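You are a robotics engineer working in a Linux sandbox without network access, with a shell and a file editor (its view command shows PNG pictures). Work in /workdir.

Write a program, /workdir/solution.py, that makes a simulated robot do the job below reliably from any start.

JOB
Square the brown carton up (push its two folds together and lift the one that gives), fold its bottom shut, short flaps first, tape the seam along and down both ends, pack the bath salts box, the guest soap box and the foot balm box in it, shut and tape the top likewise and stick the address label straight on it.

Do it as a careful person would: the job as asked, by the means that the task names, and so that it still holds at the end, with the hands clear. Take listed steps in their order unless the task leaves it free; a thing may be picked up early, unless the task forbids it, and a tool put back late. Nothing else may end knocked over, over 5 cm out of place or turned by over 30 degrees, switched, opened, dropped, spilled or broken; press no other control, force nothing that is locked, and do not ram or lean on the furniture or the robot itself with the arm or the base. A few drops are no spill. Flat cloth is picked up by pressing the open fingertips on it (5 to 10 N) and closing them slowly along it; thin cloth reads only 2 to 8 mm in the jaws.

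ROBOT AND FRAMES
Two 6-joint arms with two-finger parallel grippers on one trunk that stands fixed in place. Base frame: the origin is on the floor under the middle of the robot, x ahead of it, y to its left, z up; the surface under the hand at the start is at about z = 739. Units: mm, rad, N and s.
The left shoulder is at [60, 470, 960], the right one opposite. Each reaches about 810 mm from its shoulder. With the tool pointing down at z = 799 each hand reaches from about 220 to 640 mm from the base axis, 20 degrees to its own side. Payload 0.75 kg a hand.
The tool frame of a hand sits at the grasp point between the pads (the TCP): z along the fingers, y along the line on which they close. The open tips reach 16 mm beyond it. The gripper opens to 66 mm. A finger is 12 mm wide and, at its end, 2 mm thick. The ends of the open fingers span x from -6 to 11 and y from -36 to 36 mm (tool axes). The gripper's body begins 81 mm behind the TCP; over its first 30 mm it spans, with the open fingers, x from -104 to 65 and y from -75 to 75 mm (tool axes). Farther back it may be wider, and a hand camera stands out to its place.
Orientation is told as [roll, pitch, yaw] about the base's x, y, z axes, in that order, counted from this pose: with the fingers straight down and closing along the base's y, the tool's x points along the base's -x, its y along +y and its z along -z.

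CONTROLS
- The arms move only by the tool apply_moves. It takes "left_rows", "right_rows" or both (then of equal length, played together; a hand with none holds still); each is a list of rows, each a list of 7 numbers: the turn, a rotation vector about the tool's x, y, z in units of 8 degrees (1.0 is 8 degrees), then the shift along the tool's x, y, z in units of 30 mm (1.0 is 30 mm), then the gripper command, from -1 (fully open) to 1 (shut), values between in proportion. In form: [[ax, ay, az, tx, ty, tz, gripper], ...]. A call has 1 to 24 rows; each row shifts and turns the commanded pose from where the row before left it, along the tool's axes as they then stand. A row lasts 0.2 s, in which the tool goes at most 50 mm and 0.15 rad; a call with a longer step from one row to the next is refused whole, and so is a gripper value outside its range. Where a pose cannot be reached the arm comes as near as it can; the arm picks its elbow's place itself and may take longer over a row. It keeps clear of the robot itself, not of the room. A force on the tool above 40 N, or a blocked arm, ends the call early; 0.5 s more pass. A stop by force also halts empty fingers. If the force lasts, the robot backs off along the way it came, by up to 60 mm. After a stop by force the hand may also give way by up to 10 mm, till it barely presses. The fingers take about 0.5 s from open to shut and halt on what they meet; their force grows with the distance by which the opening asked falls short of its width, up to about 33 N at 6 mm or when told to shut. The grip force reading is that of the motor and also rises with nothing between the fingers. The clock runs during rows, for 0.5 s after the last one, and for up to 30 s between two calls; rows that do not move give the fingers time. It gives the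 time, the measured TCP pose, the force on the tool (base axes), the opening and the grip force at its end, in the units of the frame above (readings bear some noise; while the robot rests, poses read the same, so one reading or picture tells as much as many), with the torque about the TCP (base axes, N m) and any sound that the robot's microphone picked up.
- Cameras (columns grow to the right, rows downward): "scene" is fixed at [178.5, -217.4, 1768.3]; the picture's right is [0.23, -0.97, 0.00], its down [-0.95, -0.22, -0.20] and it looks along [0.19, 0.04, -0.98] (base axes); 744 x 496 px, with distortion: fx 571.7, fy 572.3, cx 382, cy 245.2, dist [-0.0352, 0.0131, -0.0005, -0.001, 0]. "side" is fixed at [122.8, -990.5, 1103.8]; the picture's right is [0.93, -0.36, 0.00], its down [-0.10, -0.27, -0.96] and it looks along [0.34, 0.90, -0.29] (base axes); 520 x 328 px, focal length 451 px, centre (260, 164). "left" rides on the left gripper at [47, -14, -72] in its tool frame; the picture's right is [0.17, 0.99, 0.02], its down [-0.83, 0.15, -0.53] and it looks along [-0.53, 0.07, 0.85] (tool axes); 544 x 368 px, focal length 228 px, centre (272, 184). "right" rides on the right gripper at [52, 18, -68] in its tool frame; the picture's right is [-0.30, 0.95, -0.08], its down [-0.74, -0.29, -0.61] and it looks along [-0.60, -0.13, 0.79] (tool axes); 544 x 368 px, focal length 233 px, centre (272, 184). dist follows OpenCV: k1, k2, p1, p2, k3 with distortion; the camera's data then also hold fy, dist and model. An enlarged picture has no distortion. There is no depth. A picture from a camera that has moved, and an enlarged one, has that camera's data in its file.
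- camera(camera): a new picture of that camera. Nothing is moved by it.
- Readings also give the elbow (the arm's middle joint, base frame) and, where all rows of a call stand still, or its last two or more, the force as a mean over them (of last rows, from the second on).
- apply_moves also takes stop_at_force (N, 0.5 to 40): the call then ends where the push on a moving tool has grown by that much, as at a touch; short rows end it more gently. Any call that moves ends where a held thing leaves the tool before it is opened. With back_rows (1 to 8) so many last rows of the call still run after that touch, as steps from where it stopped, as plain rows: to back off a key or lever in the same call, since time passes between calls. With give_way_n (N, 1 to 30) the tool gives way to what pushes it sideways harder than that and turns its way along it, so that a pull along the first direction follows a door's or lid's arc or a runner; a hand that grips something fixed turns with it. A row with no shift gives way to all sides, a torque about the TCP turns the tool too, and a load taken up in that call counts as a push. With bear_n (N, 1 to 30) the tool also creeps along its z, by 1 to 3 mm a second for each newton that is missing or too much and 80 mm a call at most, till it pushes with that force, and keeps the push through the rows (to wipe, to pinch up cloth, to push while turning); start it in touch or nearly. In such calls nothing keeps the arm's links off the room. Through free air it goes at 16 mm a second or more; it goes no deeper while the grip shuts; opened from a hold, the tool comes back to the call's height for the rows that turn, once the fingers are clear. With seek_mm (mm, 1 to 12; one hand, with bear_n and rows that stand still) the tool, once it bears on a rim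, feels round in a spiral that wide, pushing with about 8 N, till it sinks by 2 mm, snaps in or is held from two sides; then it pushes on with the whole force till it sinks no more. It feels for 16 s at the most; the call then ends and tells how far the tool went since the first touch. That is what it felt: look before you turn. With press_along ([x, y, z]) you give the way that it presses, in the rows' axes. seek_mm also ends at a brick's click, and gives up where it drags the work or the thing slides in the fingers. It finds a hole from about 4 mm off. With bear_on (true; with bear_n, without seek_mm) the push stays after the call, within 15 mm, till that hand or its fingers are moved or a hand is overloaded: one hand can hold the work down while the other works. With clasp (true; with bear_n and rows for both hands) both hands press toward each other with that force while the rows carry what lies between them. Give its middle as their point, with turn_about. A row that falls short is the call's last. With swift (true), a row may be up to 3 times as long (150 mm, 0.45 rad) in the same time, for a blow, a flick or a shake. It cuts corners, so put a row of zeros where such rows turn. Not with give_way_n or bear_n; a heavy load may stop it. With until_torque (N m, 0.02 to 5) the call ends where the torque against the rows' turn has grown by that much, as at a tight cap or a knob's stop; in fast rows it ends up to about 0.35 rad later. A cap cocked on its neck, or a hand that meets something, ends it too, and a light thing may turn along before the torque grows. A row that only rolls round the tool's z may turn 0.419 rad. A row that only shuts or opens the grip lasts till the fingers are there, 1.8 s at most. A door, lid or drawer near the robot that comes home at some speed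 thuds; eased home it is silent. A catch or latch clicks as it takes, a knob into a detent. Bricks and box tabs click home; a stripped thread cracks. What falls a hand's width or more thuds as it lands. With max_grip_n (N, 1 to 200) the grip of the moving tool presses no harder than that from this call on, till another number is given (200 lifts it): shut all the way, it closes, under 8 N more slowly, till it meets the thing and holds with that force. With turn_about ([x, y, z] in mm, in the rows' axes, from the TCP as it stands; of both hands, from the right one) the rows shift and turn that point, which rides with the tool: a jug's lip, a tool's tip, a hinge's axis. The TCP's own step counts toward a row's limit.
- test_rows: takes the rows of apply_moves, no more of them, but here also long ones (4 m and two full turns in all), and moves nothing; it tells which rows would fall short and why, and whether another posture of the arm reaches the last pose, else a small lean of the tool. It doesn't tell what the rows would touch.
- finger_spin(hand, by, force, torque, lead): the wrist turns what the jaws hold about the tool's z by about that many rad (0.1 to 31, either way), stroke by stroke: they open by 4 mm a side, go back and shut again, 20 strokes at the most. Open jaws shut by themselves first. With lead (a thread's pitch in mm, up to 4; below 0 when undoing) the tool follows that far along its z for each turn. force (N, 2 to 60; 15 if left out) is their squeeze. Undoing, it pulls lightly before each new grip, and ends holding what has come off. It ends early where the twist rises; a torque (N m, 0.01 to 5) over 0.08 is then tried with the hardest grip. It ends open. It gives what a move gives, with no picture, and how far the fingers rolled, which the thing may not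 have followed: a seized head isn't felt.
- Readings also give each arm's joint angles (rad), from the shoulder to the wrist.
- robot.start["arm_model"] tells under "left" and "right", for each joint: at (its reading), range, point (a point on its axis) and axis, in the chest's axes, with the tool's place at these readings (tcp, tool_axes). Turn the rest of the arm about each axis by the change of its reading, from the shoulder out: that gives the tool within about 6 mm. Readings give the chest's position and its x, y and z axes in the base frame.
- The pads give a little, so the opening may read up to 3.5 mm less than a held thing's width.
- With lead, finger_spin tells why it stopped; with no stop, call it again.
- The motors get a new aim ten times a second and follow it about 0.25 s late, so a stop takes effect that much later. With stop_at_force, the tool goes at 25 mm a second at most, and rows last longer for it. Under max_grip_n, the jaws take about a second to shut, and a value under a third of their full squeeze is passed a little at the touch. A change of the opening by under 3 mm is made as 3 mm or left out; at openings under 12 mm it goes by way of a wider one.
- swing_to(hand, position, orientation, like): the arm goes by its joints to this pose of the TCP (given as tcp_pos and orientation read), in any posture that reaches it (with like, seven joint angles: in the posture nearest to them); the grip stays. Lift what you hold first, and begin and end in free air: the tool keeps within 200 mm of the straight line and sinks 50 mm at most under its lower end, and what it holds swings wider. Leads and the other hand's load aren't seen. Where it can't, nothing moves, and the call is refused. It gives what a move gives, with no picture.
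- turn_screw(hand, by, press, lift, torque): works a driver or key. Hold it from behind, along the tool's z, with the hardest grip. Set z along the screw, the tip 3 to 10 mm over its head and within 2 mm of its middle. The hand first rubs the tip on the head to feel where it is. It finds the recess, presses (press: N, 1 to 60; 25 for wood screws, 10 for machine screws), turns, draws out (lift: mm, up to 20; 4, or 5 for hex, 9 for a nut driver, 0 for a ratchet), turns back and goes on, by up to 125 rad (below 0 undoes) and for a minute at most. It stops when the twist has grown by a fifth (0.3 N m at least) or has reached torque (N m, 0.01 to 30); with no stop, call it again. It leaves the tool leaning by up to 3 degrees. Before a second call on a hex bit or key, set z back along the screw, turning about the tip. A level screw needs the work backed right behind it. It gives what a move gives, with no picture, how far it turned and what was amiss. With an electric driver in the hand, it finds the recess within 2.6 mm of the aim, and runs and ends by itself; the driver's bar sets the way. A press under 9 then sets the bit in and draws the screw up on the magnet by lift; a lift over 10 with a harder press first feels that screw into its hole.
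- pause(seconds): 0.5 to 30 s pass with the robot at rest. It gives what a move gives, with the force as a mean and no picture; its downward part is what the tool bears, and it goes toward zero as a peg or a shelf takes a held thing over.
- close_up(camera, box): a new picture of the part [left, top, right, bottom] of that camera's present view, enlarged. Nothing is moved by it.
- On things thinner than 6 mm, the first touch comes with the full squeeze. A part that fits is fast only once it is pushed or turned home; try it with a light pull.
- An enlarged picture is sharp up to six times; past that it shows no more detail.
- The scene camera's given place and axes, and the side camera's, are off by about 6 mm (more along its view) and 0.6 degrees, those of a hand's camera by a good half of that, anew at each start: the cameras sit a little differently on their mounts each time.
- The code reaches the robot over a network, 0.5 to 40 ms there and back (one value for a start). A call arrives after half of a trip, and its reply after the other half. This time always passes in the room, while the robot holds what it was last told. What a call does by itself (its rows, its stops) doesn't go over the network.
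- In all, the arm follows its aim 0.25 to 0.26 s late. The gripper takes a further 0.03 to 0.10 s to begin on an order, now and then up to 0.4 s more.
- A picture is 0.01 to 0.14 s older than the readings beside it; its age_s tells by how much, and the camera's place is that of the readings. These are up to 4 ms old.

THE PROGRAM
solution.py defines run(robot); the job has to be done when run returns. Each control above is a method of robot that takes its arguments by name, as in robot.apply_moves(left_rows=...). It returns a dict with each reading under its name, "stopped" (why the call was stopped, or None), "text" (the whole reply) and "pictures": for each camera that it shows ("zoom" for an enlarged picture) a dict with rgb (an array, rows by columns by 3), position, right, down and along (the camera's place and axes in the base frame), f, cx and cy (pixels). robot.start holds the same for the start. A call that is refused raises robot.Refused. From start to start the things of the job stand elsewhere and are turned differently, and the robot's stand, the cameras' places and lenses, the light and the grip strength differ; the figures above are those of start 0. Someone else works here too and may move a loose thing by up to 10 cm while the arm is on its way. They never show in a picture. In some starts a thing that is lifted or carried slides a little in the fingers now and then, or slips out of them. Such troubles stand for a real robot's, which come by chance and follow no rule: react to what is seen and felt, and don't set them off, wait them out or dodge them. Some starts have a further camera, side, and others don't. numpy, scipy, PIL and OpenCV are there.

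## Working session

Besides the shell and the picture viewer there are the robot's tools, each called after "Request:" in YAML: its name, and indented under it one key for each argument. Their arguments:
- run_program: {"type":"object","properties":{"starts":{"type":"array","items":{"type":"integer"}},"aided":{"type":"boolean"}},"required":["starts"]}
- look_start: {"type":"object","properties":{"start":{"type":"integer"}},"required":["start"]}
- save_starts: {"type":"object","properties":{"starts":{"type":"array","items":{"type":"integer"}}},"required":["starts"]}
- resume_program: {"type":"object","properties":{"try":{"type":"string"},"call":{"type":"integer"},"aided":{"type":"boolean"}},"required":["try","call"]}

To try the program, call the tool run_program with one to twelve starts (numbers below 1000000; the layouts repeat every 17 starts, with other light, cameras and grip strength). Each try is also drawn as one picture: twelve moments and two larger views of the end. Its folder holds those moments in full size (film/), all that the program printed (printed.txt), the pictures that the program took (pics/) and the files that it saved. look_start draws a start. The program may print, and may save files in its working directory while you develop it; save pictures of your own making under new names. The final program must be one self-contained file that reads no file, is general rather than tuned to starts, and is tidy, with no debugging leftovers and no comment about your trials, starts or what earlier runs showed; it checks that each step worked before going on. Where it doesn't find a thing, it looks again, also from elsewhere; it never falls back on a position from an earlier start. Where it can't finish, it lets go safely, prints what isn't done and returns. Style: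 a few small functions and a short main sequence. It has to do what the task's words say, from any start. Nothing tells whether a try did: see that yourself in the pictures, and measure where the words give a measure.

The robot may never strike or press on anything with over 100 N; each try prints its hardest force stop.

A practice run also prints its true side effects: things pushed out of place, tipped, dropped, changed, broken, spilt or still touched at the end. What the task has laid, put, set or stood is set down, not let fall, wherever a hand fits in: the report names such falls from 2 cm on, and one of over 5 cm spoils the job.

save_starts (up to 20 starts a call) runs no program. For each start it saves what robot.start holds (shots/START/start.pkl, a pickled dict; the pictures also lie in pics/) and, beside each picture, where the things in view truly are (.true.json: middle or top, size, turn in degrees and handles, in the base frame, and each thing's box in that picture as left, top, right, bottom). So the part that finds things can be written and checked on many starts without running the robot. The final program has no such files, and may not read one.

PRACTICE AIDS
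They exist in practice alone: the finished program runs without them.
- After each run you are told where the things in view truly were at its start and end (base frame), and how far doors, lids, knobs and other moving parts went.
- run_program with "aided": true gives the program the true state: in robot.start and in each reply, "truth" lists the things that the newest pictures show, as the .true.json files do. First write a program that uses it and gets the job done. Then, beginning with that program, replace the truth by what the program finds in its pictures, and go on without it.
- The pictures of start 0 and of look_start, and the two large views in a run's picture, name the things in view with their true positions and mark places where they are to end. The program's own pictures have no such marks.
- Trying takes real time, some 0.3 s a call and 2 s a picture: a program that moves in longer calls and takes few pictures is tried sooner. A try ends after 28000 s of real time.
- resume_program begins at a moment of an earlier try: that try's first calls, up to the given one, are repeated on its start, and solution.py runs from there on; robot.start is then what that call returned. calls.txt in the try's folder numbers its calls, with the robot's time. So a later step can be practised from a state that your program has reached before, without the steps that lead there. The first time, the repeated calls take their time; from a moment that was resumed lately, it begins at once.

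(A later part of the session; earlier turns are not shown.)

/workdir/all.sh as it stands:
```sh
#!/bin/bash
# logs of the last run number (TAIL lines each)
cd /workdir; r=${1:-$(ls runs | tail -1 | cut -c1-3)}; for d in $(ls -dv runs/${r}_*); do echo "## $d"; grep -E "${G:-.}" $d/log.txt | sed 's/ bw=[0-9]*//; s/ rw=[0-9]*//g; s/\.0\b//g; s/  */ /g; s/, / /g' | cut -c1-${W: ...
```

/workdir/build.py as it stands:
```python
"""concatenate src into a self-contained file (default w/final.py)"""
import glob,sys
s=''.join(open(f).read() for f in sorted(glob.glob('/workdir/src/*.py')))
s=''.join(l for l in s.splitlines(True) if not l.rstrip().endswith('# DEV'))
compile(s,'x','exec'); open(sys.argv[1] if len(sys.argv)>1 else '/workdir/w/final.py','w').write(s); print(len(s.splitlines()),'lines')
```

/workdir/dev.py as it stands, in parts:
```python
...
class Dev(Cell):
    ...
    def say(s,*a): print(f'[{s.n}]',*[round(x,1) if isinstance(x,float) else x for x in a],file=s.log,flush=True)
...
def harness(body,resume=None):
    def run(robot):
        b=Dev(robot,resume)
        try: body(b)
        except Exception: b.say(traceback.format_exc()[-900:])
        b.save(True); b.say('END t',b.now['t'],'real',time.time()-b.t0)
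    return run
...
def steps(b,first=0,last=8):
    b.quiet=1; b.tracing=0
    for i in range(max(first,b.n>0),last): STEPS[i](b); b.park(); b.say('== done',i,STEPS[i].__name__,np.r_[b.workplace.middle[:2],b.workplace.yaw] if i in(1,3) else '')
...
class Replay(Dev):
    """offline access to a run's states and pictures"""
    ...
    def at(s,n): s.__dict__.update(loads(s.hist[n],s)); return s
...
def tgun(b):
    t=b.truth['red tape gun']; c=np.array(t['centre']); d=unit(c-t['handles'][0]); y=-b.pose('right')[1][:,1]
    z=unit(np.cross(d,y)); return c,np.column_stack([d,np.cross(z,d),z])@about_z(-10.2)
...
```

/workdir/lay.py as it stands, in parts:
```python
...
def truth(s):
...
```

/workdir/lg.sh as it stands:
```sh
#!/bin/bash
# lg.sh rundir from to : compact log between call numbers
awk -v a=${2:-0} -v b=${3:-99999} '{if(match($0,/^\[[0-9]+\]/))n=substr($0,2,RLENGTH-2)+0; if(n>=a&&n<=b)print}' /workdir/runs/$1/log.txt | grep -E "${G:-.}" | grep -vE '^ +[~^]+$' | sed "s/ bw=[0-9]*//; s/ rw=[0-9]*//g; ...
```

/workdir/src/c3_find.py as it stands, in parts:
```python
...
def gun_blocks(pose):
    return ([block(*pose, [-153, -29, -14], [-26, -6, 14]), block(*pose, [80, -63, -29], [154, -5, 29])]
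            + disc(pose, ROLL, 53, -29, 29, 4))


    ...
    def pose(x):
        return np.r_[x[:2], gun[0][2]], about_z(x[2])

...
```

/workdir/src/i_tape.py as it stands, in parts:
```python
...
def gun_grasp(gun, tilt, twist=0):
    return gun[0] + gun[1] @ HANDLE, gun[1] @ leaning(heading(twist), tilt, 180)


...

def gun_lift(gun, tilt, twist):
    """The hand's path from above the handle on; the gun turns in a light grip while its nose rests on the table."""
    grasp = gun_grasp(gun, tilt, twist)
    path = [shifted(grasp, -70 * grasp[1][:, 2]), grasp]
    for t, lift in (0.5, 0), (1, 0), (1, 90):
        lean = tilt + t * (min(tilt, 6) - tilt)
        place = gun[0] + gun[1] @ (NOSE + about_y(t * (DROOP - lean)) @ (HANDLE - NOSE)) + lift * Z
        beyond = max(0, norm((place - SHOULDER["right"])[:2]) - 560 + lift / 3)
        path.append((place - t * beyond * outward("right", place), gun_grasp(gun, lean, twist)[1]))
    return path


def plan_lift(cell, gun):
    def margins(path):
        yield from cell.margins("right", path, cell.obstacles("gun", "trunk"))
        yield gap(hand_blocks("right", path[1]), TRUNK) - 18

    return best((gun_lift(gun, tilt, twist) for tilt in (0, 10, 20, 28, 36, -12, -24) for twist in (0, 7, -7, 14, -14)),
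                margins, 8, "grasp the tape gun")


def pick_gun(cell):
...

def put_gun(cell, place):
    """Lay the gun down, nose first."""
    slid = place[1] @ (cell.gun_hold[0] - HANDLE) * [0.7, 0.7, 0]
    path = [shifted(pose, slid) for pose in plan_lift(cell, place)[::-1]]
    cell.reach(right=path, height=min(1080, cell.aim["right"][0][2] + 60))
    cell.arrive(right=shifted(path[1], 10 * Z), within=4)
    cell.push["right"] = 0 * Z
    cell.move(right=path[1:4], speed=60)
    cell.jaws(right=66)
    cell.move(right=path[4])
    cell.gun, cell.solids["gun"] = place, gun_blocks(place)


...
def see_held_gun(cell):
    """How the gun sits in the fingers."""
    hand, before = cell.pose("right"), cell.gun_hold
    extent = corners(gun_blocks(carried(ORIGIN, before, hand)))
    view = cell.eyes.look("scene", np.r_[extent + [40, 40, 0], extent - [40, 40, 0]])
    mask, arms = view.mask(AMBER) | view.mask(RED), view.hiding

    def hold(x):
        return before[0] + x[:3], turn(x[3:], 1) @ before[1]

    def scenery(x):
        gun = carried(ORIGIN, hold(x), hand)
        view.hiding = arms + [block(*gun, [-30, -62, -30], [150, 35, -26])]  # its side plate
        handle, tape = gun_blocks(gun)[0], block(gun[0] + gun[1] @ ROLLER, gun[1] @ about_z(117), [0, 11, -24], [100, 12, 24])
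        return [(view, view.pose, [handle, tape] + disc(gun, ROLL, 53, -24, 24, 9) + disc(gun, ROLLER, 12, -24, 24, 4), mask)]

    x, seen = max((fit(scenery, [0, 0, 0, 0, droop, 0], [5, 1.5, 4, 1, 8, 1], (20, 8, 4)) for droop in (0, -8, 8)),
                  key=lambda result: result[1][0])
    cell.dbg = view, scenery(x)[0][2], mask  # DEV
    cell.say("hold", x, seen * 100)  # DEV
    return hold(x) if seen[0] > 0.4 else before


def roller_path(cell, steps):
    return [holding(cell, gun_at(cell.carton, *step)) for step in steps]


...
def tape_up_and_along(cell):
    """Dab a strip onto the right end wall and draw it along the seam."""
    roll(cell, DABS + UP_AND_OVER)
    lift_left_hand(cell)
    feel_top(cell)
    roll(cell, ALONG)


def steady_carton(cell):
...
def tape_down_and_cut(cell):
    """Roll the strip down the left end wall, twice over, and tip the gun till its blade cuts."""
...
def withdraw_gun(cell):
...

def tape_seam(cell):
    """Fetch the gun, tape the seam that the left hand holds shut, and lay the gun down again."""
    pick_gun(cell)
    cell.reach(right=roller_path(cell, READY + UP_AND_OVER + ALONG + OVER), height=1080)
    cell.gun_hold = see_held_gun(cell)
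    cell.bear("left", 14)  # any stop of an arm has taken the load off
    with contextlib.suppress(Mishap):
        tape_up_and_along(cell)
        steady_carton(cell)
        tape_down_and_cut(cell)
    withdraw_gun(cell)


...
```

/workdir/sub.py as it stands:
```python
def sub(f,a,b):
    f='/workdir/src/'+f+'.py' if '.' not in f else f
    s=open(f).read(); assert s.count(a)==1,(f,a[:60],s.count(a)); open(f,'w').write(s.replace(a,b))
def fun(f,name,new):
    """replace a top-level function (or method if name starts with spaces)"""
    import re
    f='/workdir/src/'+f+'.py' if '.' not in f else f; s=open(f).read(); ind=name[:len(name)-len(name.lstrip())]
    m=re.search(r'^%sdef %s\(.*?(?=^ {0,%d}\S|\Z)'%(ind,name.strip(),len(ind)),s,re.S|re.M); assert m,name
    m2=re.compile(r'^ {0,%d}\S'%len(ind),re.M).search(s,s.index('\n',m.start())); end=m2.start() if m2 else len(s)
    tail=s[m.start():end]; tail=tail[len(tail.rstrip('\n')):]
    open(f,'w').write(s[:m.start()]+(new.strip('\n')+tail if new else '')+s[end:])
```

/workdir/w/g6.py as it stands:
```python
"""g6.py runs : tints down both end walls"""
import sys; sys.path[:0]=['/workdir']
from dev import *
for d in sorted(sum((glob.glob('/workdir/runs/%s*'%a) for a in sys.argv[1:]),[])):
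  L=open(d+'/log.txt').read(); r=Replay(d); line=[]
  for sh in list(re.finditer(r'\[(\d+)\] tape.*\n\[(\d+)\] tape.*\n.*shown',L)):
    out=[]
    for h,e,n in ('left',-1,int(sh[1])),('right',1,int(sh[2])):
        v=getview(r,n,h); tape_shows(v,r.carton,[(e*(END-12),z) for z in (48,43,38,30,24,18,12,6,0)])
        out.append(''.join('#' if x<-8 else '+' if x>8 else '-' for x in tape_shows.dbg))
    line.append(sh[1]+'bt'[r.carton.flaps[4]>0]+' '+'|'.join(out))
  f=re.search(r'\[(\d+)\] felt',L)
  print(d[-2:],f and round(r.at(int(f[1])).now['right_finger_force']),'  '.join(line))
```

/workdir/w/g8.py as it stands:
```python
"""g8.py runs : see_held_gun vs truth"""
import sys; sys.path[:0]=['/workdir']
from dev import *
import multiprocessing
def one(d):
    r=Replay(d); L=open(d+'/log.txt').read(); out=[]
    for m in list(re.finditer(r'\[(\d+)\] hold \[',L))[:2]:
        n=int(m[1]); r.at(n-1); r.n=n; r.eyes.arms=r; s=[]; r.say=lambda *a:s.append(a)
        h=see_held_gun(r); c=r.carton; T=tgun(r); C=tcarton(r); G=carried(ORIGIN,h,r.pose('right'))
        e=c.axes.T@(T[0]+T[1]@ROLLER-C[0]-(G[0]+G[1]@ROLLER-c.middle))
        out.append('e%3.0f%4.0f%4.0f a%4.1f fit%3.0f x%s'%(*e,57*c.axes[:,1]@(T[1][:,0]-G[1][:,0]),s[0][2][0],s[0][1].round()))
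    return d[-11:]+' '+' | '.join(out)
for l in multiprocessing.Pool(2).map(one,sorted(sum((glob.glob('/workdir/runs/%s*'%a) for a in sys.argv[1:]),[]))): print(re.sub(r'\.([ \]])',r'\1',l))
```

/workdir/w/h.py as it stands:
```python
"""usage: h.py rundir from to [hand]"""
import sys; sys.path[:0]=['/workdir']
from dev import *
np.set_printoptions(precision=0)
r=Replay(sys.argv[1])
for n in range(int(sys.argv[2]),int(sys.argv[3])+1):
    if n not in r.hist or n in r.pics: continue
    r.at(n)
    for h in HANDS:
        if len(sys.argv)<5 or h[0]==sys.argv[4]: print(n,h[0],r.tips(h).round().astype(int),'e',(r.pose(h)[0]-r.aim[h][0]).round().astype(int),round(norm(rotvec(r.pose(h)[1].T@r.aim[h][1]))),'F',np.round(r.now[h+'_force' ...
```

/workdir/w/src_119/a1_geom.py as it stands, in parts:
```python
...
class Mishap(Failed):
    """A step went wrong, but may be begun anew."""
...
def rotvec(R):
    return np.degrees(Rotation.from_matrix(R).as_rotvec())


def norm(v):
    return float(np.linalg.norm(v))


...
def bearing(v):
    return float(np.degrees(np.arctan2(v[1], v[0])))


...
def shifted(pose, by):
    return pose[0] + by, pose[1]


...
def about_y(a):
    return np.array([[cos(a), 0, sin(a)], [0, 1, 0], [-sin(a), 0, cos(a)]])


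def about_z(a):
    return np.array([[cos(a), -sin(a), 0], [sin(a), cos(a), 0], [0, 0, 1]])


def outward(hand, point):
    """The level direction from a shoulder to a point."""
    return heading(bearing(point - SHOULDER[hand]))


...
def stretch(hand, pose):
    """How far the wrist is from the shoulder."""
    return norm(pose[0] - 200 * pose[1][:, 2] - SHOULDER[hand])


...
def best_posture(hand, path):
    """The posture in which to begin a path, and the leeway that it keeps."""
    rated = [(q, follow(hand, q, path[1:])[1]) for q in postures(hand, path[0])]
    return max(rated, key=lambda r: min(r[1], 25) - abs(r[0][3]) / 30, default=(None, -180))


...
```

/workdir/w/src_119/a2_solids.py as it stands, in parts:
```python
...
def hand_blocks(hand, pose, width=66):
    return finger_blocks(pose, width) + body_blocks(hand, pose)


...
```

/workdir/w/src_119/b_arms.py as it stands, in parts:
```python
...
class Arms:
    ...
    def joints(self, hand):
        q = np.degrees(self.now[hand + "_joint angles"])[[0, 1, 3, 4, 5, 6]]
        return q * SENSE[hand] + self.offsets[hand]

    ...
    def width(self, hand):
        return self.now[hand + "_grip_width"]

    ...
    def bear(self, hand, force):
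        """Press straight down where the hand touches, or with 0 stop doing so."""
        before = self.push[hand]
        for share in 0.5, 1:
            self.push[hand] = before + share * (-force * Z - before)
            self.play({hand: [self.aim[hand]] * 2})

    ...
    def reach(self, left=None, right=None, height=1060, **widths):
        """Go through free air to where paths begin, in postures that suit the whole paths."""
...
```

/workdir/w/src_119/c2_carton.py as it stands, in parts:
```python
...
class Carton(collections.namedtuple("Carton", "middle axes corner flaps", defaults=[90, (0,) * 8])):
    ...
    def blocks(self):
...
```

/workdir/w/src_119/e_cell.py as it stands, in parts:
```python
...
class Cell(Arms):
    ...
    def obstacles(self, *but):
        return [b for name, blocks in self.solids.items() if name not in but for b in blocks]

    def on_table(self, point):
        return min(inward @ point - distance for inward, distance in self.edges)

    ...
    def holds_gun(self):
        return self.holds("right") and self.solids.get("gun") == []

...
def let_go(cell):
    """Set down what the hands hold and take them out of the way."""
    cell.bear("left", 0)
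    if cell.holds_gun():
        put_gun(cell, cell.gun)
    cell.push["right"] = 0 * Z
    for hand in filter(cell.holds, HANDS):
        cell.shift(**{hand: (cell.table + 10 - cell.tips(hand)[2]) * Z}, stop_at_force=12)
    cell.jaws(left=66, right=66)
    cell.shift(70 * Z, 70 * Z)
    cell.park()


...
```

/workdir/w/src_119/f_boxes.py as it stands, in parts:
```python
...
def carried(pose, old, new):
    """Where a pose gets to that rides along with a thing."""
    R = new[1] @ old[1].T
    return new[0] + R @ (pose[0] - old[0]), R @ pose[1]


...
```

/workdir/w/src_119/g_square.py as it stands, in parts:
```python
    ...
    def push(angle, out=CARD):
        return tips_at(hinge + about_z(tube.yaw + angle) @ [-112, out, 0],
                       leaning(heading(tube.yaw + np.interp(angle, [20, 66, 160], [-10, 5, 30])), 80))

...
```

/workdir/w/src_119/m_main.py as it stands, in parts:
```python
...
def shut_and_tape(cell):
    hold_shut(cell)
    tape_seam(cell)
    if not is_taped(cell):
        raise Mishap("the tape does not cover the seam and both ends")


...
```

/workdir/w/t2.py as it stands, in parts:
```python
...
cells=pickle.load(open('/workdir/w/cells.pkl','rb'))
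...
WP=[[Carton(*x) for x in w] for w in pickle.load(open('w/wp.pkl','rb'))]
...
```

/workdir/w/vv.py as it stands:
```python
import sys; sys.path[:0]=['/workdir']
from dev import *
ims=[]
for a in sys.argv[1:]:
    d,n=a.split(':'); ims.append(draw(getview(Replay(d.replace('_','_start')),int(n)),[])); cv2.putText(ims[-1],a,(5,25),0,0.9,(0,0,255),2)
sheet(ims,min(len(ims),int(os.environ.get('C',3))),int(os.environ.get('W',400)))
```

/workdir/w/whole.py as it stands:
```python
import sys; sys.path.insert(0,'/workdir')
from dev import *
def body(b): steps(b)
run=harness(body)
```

```bash
cd /workdir && export OMP_NUM_THREADS=1; python3 - <<'E'
from dev import *
r=Replay('119_start36')
for n in range(732,742):
    if n in r.pics: continue
    r.at(n); T=tgun(r); h=carried(r.pose('right'),T,ORIGIN); print(n,h[0],rotvec(h[1]@USUAL_HOLD[1].T),r.width('right'),r.joints('right').round(),round(r.now['right_finger_force']))
E
W=600 python3 w/vv.py 119_36:740
```

```text
732 [-52.4 -14.5  -4.7] [ 0.4 49.1 -0.9] 21.8 [-40.  19. 133.  -0.  27. 112.] 12
733 [-57.4 -13.9 -14.4] [ 0.1  6.4 -0.9] 22.1 [-28.   4. 121.  -0.  55. 123.] 12
734 [-56.8 -14.2 -14.3] [ 0.   6.3 -0.5] 21.8 [-28.   4. 121.  -0.  56. 123.] 28
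735 [-56.5 -13.1 -16. ] [ 0.   1.6 -0.8] 21.8 [-28.  -4. 112.  -0.  73. 122.] 29
736 [-141.6  -11.     0.1] [ -0.3 -42.4  -0.8] 21.6 [-23. -16. 107.  12.  70.  81.] 29
737 [-141.5  -13.     3.7] [ -0.2 -42.9  -0.6] 21.6 [-16. -12. 105.  26.  65.  30.] 29
738 [-141.7  -18.7    4.9] [ -0.2 -42.2  -0.6] 21.6 [ -9.  -4. 102.  41.  62. -23.] 29
739 [-140.4  -19.9    7.1] [ -0.1 -28.   -0.6] 21.6 [ -4.  13.  94.  49.  60. -50.] 29
741 [-139.9  -20.2    7.5] [ -0.1 -27.5  -0.3] 21.6 [ -4.  13.  94.  49.  60. -50.] 29
```

View /workdir/w/a.png

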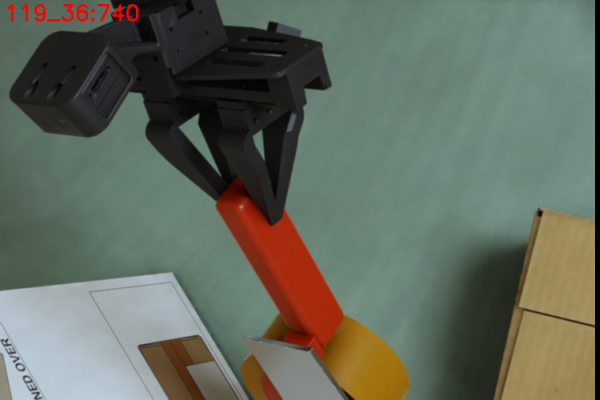

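```bash
cd /workdir && export OMP_NUM_THREADS=1; python3 - <<'E'
from sub import *
fun('i_tape','gun_lift','''def gun_lift(gun, tilt, twist, slid):
    """The hand's path from above the handle on; the gun turns in a light grip while its nose rests on the table.

    The farther it has slid in the fingers, the steeper it hangs."""
    grasp = shifted(gun_grasp(gun, tilt, twist), -slid * gun[1][:, 0])
    path = [shifted(grasp, -70 * grasp[1][:, 2]), grasp]
    for t, lift in (0.5, 0), (1, 0), (1, 90 - 0.7 * slid):
        lean = tilt + t * (min(tilt, 6) - tilt)
        place = gun[0] + gun[1] @ (NOSE + about_y(t * (DROOP + slid / 2.5 - lean)) @ (HANDLE - slid * X - NOSE)) + lift * Z
        beyond = max(0, norm((place - SHOULDER["right"])[:2]) - 560 + lift / 3)
        path.append((place - t * beyond * outward("right", place), gun_grasp(gun, lean, twist)[1]))
    return path
''')
sub('i_tape','def plan_lift(cell, gun):','def plan_lift(cell, gun, slid=0):')
sub('i_tape','gun_lift(gun, tilt, twist) for','gun_lift(gun, tilt, twist, slid) for')
sub('i_tape','''def put_gun(cell, place):
    """Lay the gun down, nose first."""
    slid = place[1] @ (cell.gun_hold[0] - HANDLE) * [0.7, 0.7, 0]
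    path = [shifted(pose, slid) for pose in plan_lift(cell, place)[::-1]]
''','''def put_gun(cell, place, slid=6):
    """Lay the gun down, nose first."""
    path = plan_lift(cell, place, slid)[::-1]
''')
sub('i_tape','''    """How the gun sits in the fingers."""''','''    """How the gun sits in the fingers; None if that is far from how it was gripped."""''')
sub('i_tape','''    return hold(x) if seen[0] > 0.4 else before
''','''    return hold(x) if seen[0] > 0.3 and x[0] > -18 and abs(x[4]) < 15 else None
''')
fun('i_tape','tape_seam','''def fetch_gun(cell):
    pick_gun(cell)
    cell.reach(right=roller_path(cell, READY + UP_AND_OVER + ALONG + OVER), height=1080)
    cell.gun_hold = see_held_gun(cell)
    if not cell.gun_hold:
        way = outward("right", cell.gun[0])
        put_gun(cell, (np.r_[SHOULDER["right"][:2], cell.gun[0][2]] + 420 * way, about_z(bearing(way))), 85)
        raise Mishap("the tape gun slid in the fingers")


def tape_seam(cell):
    """Fetch the gun, tape the seam that the left hand holds shut, and lay the gun down again."""
    fetch_gun(cell)
    cell.bear("left", 14)  # any stop of an arm has taken the load off
    with contextlib.suppress(Mishap):
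        tape_up_and_along(cell)
        steady_carton(cell)
        tape_down_and_cut(cell)
    withdraw_gun(cell)
''')
sub('e_cell','''    if cell.holds_gun():
        put_gun(cell, cell.gun)
''','''    if cell.holds_gun():
        with contextlib.suppress(Mishap):
            put_gun(cell, cell.gun)
''')
E
cat > /tmp/t.py <<'E'
import sys; sys.path[:0]=['/workdir','/workdir/w']
from t2 import *
for k in range(17):
    c=cells[k]; way=outward('right',c.gun[0]); place=(np.r_[SHOULDER["right"][:2], c.gun[0][2]] + 420 * way, about_z(bearing(way)))
    p=plan_lift(c,place,85)
    print(k,place[0],[round(stretch('right',x)) for x in p],round(best_posture('right',p)[1]),round(gap(gun_blocks(place),c.obstacles('gun')+WP[k][0].blocks())),round(c.on_table(place[0])),round(gap(hand_blocks('right',p[1]),TRUNK)))
E
python3 /tmp/t.py; G='STOP|MISHAP|seen' W=170 ./lg.sh 119_start43 110 135 | sed 's/np.float64//g' | tail; python3 w/h.py 119_start43 121 127 l | cut -c1-150
```

```text
0 [ 468. -568.  768.] [255, 257, 362, 544, 559] 3 141 196 36
1 [ 479. -505.  761.] [253, 257, 359, 541, 556] 2 113 224 42
2 [ 471. -557.  762.] [254, 257, 360, 542, 556] 2 100 280 36
3 [ 477. -522.  769.] [256, 257, 363, 545, 560] 3 149 111 42
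4 [ 474. -542.  770.] [256, 257, 363, 545, 560] 4 79 258 40
5 [ 471. -555.  763.] [254, 257, 360, 542, 557] 2 144 209 37
6 [ 480. -482.  775.] [256, 256, 365, 547, 562] 4 138 190 47
7 [ 479. -503.  760.] [253, 257, 359, 541, 555] 2 129 142 42
8 [ 475. -408.  768.] [255, 257, 362, 544, 559] 3 61 83 47
9 [ 479. -441.  769.] [256, 257, 363, 545, 560] 3 14 284 47
10 [ 441. -647.  759.] [251, 256, 358, 540, 554] 1 118 226 24
11 [ 428. -673.  759.] [251, 256, 358, 540, 554] 1 63 326 19
12 [ 478. -425.  759.] [253, 257, 359, 540, 555] 1 82 161 46
13 [ 479. -492.  762.] [254, 257, 360, 542, 556] 2 48 252 43
14 [ 447. -632.  760.] [252, 256, 358, 540, 555] 1 123 145 27
15 [ 451. -624.  759.] [251, 256, 358, 540, 554] 1 126 310 29
16 [ 476. -526.  769.] [256, 257, 363, 545, 560] 3 148 263 41
[125] STOP ['stopped in row 5 (left hand): the force on the tool passed its limit at 40 N (the readings are from after the stop); the commanded pose is now the measured o
121 l [407 -35 748] e [-1 -1 -5] 1 F [-4  6 22] q [-47  49  85 -76  26 143] w 0.0
122 l [407 -35 748] e [-1 -1 -5] 1 F [-4  3 20] q [-47  49  85 -76  26 143] w 0.0
123 l [408 -35 748] e [-1 -1 -5] 1 F [-3  4 18] q [-47  49  85 -76  26 143] w 0.0
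124 l [407 -34 749] e [-1 -1 -5] 1 F [-5  5 20] q [-47  49  85 -76  26 143] w 0.0
125 l [410 -35 749] e [0 0 0] 0 F [ 1 -2 -1] q [-47  50  84 -76  25 144] w 0.0
126 l [410 -35 749] e [0 0 0] 0 F [ 1 -2  0] q [-47  50  84 -76  25 144] w 0.0
127 l [410 -35 748] e [0 0 0] 0 F [ 2 -2  0] q [-47  50  84 -76  25 144] w 0.0
```

```bash
cd /workdir && export OMP_NUM_THREADS=1; python3 - <<'E'
from sub import *
sub('i_tape','+ 420 * way, about_z(bearing(way))), 85)','+ 435 * way, about_z(bearing(way))), 80)')
E
cat > solution.py <<'E'
import sys; sys.path.insert(0,'/workdir')
from dev import *
import dev
def body(b):
    b.quiet=1; b.tracing=0
    real=dev.pick_gun; dev.pick_gun=lambda c:0; b.push['right']=4.3*Z
    try: fetch_gun(b)
    except Mishap as e: b.say('MISHAP',e); b.say(b.truth['red tape gun'],b.gun); let_go(b)
    dev.pick_gun=real
    shut_and_tape(b); steps(b,6)
run=harness(body,('119_start36',739))
E
```

```text
(no output)
```

Request:
resume_program:
  try: "119_start36"
  call: 739
  aided: true

```text
start 36: the program ran to its end; ended at 1805 s after 121 calls; force stops 0; side effects: none; picture: runs/120_start36/film.png
truly, at the start (base frame, mm): brown carton middle [388.0, -163.0, 735.0], turned -116.0 degrees; bath salts box middle [393.0, 194.0, 754.0], turned -69.0 degrees; brown carton inside top [348.0, -144.0, 812.0], turned -116.0 degrees; guest soap box middle [313.0, 55.0, 749.0], turned -91.0 degrees; foot balm box middle [472.0, 31.0, 752.0], turned -77.0 degrees; address label middle [580.0, 77.0, 808.0], turned -99.0 degrees; brown carton left bottom flap middle [327.0, -94.0, 741.0], turned to 0.0 degrees (shut 90.0, open 0.0); brown carton front bottom flap middle [308.0, -124.0, 735.0], turned to 0.0 degrees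 (shut 90.0, open 0.0); brown carton left wall middle [403.0, -131.0, 741.0], turned to 2.0 degrees (shut 90.0, open 0.0); brown carton back bottom flap middle [243.0, -260.0, 744.0], turned to 0.0 degrees (shut 90.0, open 0.0); brown carton back wall middle [324.0, -298.0, 744.0], turned to 178.0 degrees (shut 90.0, open 0.0); brown carton left top flap middle [480.0, -168.0, 741.0], turned to 0.0 degrees (shut 90.0, open 0.0); brown carton right bottom flap middle [232.0, -293.0, 737.0], turned to -0.0 degrees (shut 90.0, open 0.0); brown carton front top flap middle [468.0, -201.0, 735.0], turned to 0.0 degrees (shut 90.0, open 0.0); brown carton back top flap middle [404.0, -336.0, 744.0], turned to 0.0 degrees (shut 90.0, open 0.0); label feeder middle [605.0, 73.0, 771.0], turned -99.0 degrees
truly, at the end (base frame, mm): brown carton middle [463.0, -108.0, 785.0], turned -56.0 degrees; bath salts box middle [409.0, -153.0, 795.0], turned -144.0 degrees; brown carton inside top [400.0, -152.0, 741.0], turned -56.0 degrees; guest soap box middle [408.0, -119.0, 755.0], turned 33.0 degrees; foot balm box middle [436.0, -165.0, 758.0], turned 36.0 degrees; address label middle [423.0, -143.0, 838.0], turned -148.0 degrees; red tape gun middle [365.0, -538.0, 762.0], turned 29.0 degrees
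truly, parts that move: brown carton left bottom flap turns from 90 (shut) to 0 (open) degrees: 0 at the start, 0 to 148.2 on the way, 89.7 at the end; brown carton front bottom flap turns from 90 (shut) to 0 (open) degrees: 0 at the start, -0.5 to 90.3 on the way, 90 at the end; brown carton left wall turns from 90 (shut) to 0 (open) degrees: 2 at the start, 2 to 135 on the way, 88.1 at the end; brown carton back bottom flap turns from 90 (shut) to 0 (open) degrees: 0 at the start, -4.1 to 90.3 on the way, 90 at the end; brown carton back wall turns from 90 (shut) to 0 (open) degrees: 178 at the start, 45 to 178 on the way, 91.9 at the end; brown carton left top flap turns from 90 (shut) to 0 (open) degrees: 0 at the start, -0.1 to 151 on the way, 90.3 at the end; brown carton right bottom flap turns from 90 (shut) to 0 (open) degrees: -0 at the start, -0.6 to 148.3 on the way, 89.7 at the end; brown carton front top flap turns from 90 (shut) to 0 (open) degrees: 0 at the start, -0.2 to 90.4 on the way, 90.3 at the end
```

```bash
cd /workdir; G='== done|Failed|Error|MISHAP|shown|STOP|label|thud|gun|hold' TAIL=24 W=330 ./all.sh 120 | sed 's/np.float64//g'
```

```text
## runs/120_start36
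[741] hold [-2.6 0.3 -1.1 -0.1 -1. 0.3] [3.4]
[749] MISHAP the tape gun slid in the fingers
[749] {'name': 'red tape gun' 'centre': [439 -713 762] 'size': [307 125 58] 'yaw': -41 'tilt': 0 'foot_top_z': [733 791] 'handles': [[357 -664 762]] 'n': 749} (array([ 438.9 -683.7 761.9]) array([[ 0.9 0.5 0. ],
[767] gun (array([ 11.9 -28.  0. ]) (-11.497029749981609)) [66.3]
[780] hold [ 5.4 -0.4 -2.4 0.2 -0.3 -0.6] [90.8]
[783] STOP ['heard: rip rip']
[784] STOP ['heard: rip']
[785] STOP ['heard: rip rip']
[790] STOP ['heard: rip rip rip']
[797] STOP ['heard: rip']
[798] STOP ['heard: rip snap rip']
[799] STOP ['heard: snap']
[823] shown [(1) (1) (1)]
[836] label (array([-4.6 -0.8 0. ]) (2.1357675791832462))
[859] label lies [4.5 0.1 0. ] -2.2
[859] == done 6 stick_label 
[860] gun lies [-6.4 1.5 0. ] 0.1
[860] == done 7 return_gun 
```

```bash
cd /workdir && export OMP_NUM_THREADS=1; cat > w/lint.py <<'E'
import ast,re,sys,builtins,collections
src=open('/workdir/w/final.py').read(); t=ast.parse(src)
defs=[n.name for n in ast.walk(t) if isinstance(n,(ast.FunctionDef,ast.ClassDef))]+[x.id for n in t.body if isinstance(n,ast.Assign) for g in n.targets for x in ast.walk(g) if isinstance(x,ast.Name)]+[a.asname or a.name for n in t.body if isinstance(n,(ast.Import,ast.ImportFrom)) for a in n.names]
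print('unused',[d for d in set(defs) if len(re.findall(r'\b%s\b'%d,src))<2 and d not in('run','__init__')])
stored={x.id for x in ast.walk(t) if isinstance(x,ast.Name) and isinstance(x.ctx,ast.Store)}|{a.arg for a in ast.walk(t) if isinstance(a,ast.arg)}|set(defs)|set(dir(builtins))|{'reason'}
print('undefined',{x.id for x in ast.walk(t) if isinstance(x,ast.Name)}-stored)
for f in ast.walk(t):
    if isinstance(f,ast.FunctionDef):
        N=[x for x in ast.walk(f) if isinstance(x,ast.Name)]
        u={x.id for x in N if isinstance(x.ctx,ast.Store)}|{a.arg for a in f.args.args}
        u-={x.id for x in N if isinstance(x.ctx,ast.Load)}|{'_','self'}
        if u: print('unused local',f.name,u)
top=collections.Counter(n.name for n in t.body if isinstance(n,(ast.FunctionDef,ast.ClassDef))); print('twice',[k for k,v in top.items() if v>1])
print('suspects',re.findall(r'.*(?:truth|dbg|\.say|trace|pickle|open\(|DEV).*',src))
print(len(src.split('\n')),'lines; longest',sorted(map(len,src.split('\n')))[-5:])
E
python3 build.py; python3 w/lint.py; cp w/whole.py solution.py; timeout 400 python3 dry.py 1 8 11 12 2>&1 | tail | cut -c1-260; cp w/final.py solution.py; rm -rf w/src_121; cp -r src w/src_121
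```

```text
2246 lines
unused []
undefined set()
unused local find_flat {'seen'}
twice []
suspects []
2247 lines; longest [144, 147, 148, 152, 156]
1: t=901 calls=550 right trunk -5 roll:163<tape_down_and_cut:216 
8: t=877 calls=540 right trunk -5 roll:163<tape_down_and_cut:216 
11: t=960 calls=589 left trunk 13 turn_long_flap:160<fold_long_flap:173; right trunk 0 roll:163<tape_down_and_cut:216 
12: t=860 calls=538 left trunk 15 turn_long_flap:160<fold_long_flap:173; right trunk -7 roll:163<tape_down_and_cut:216 
```

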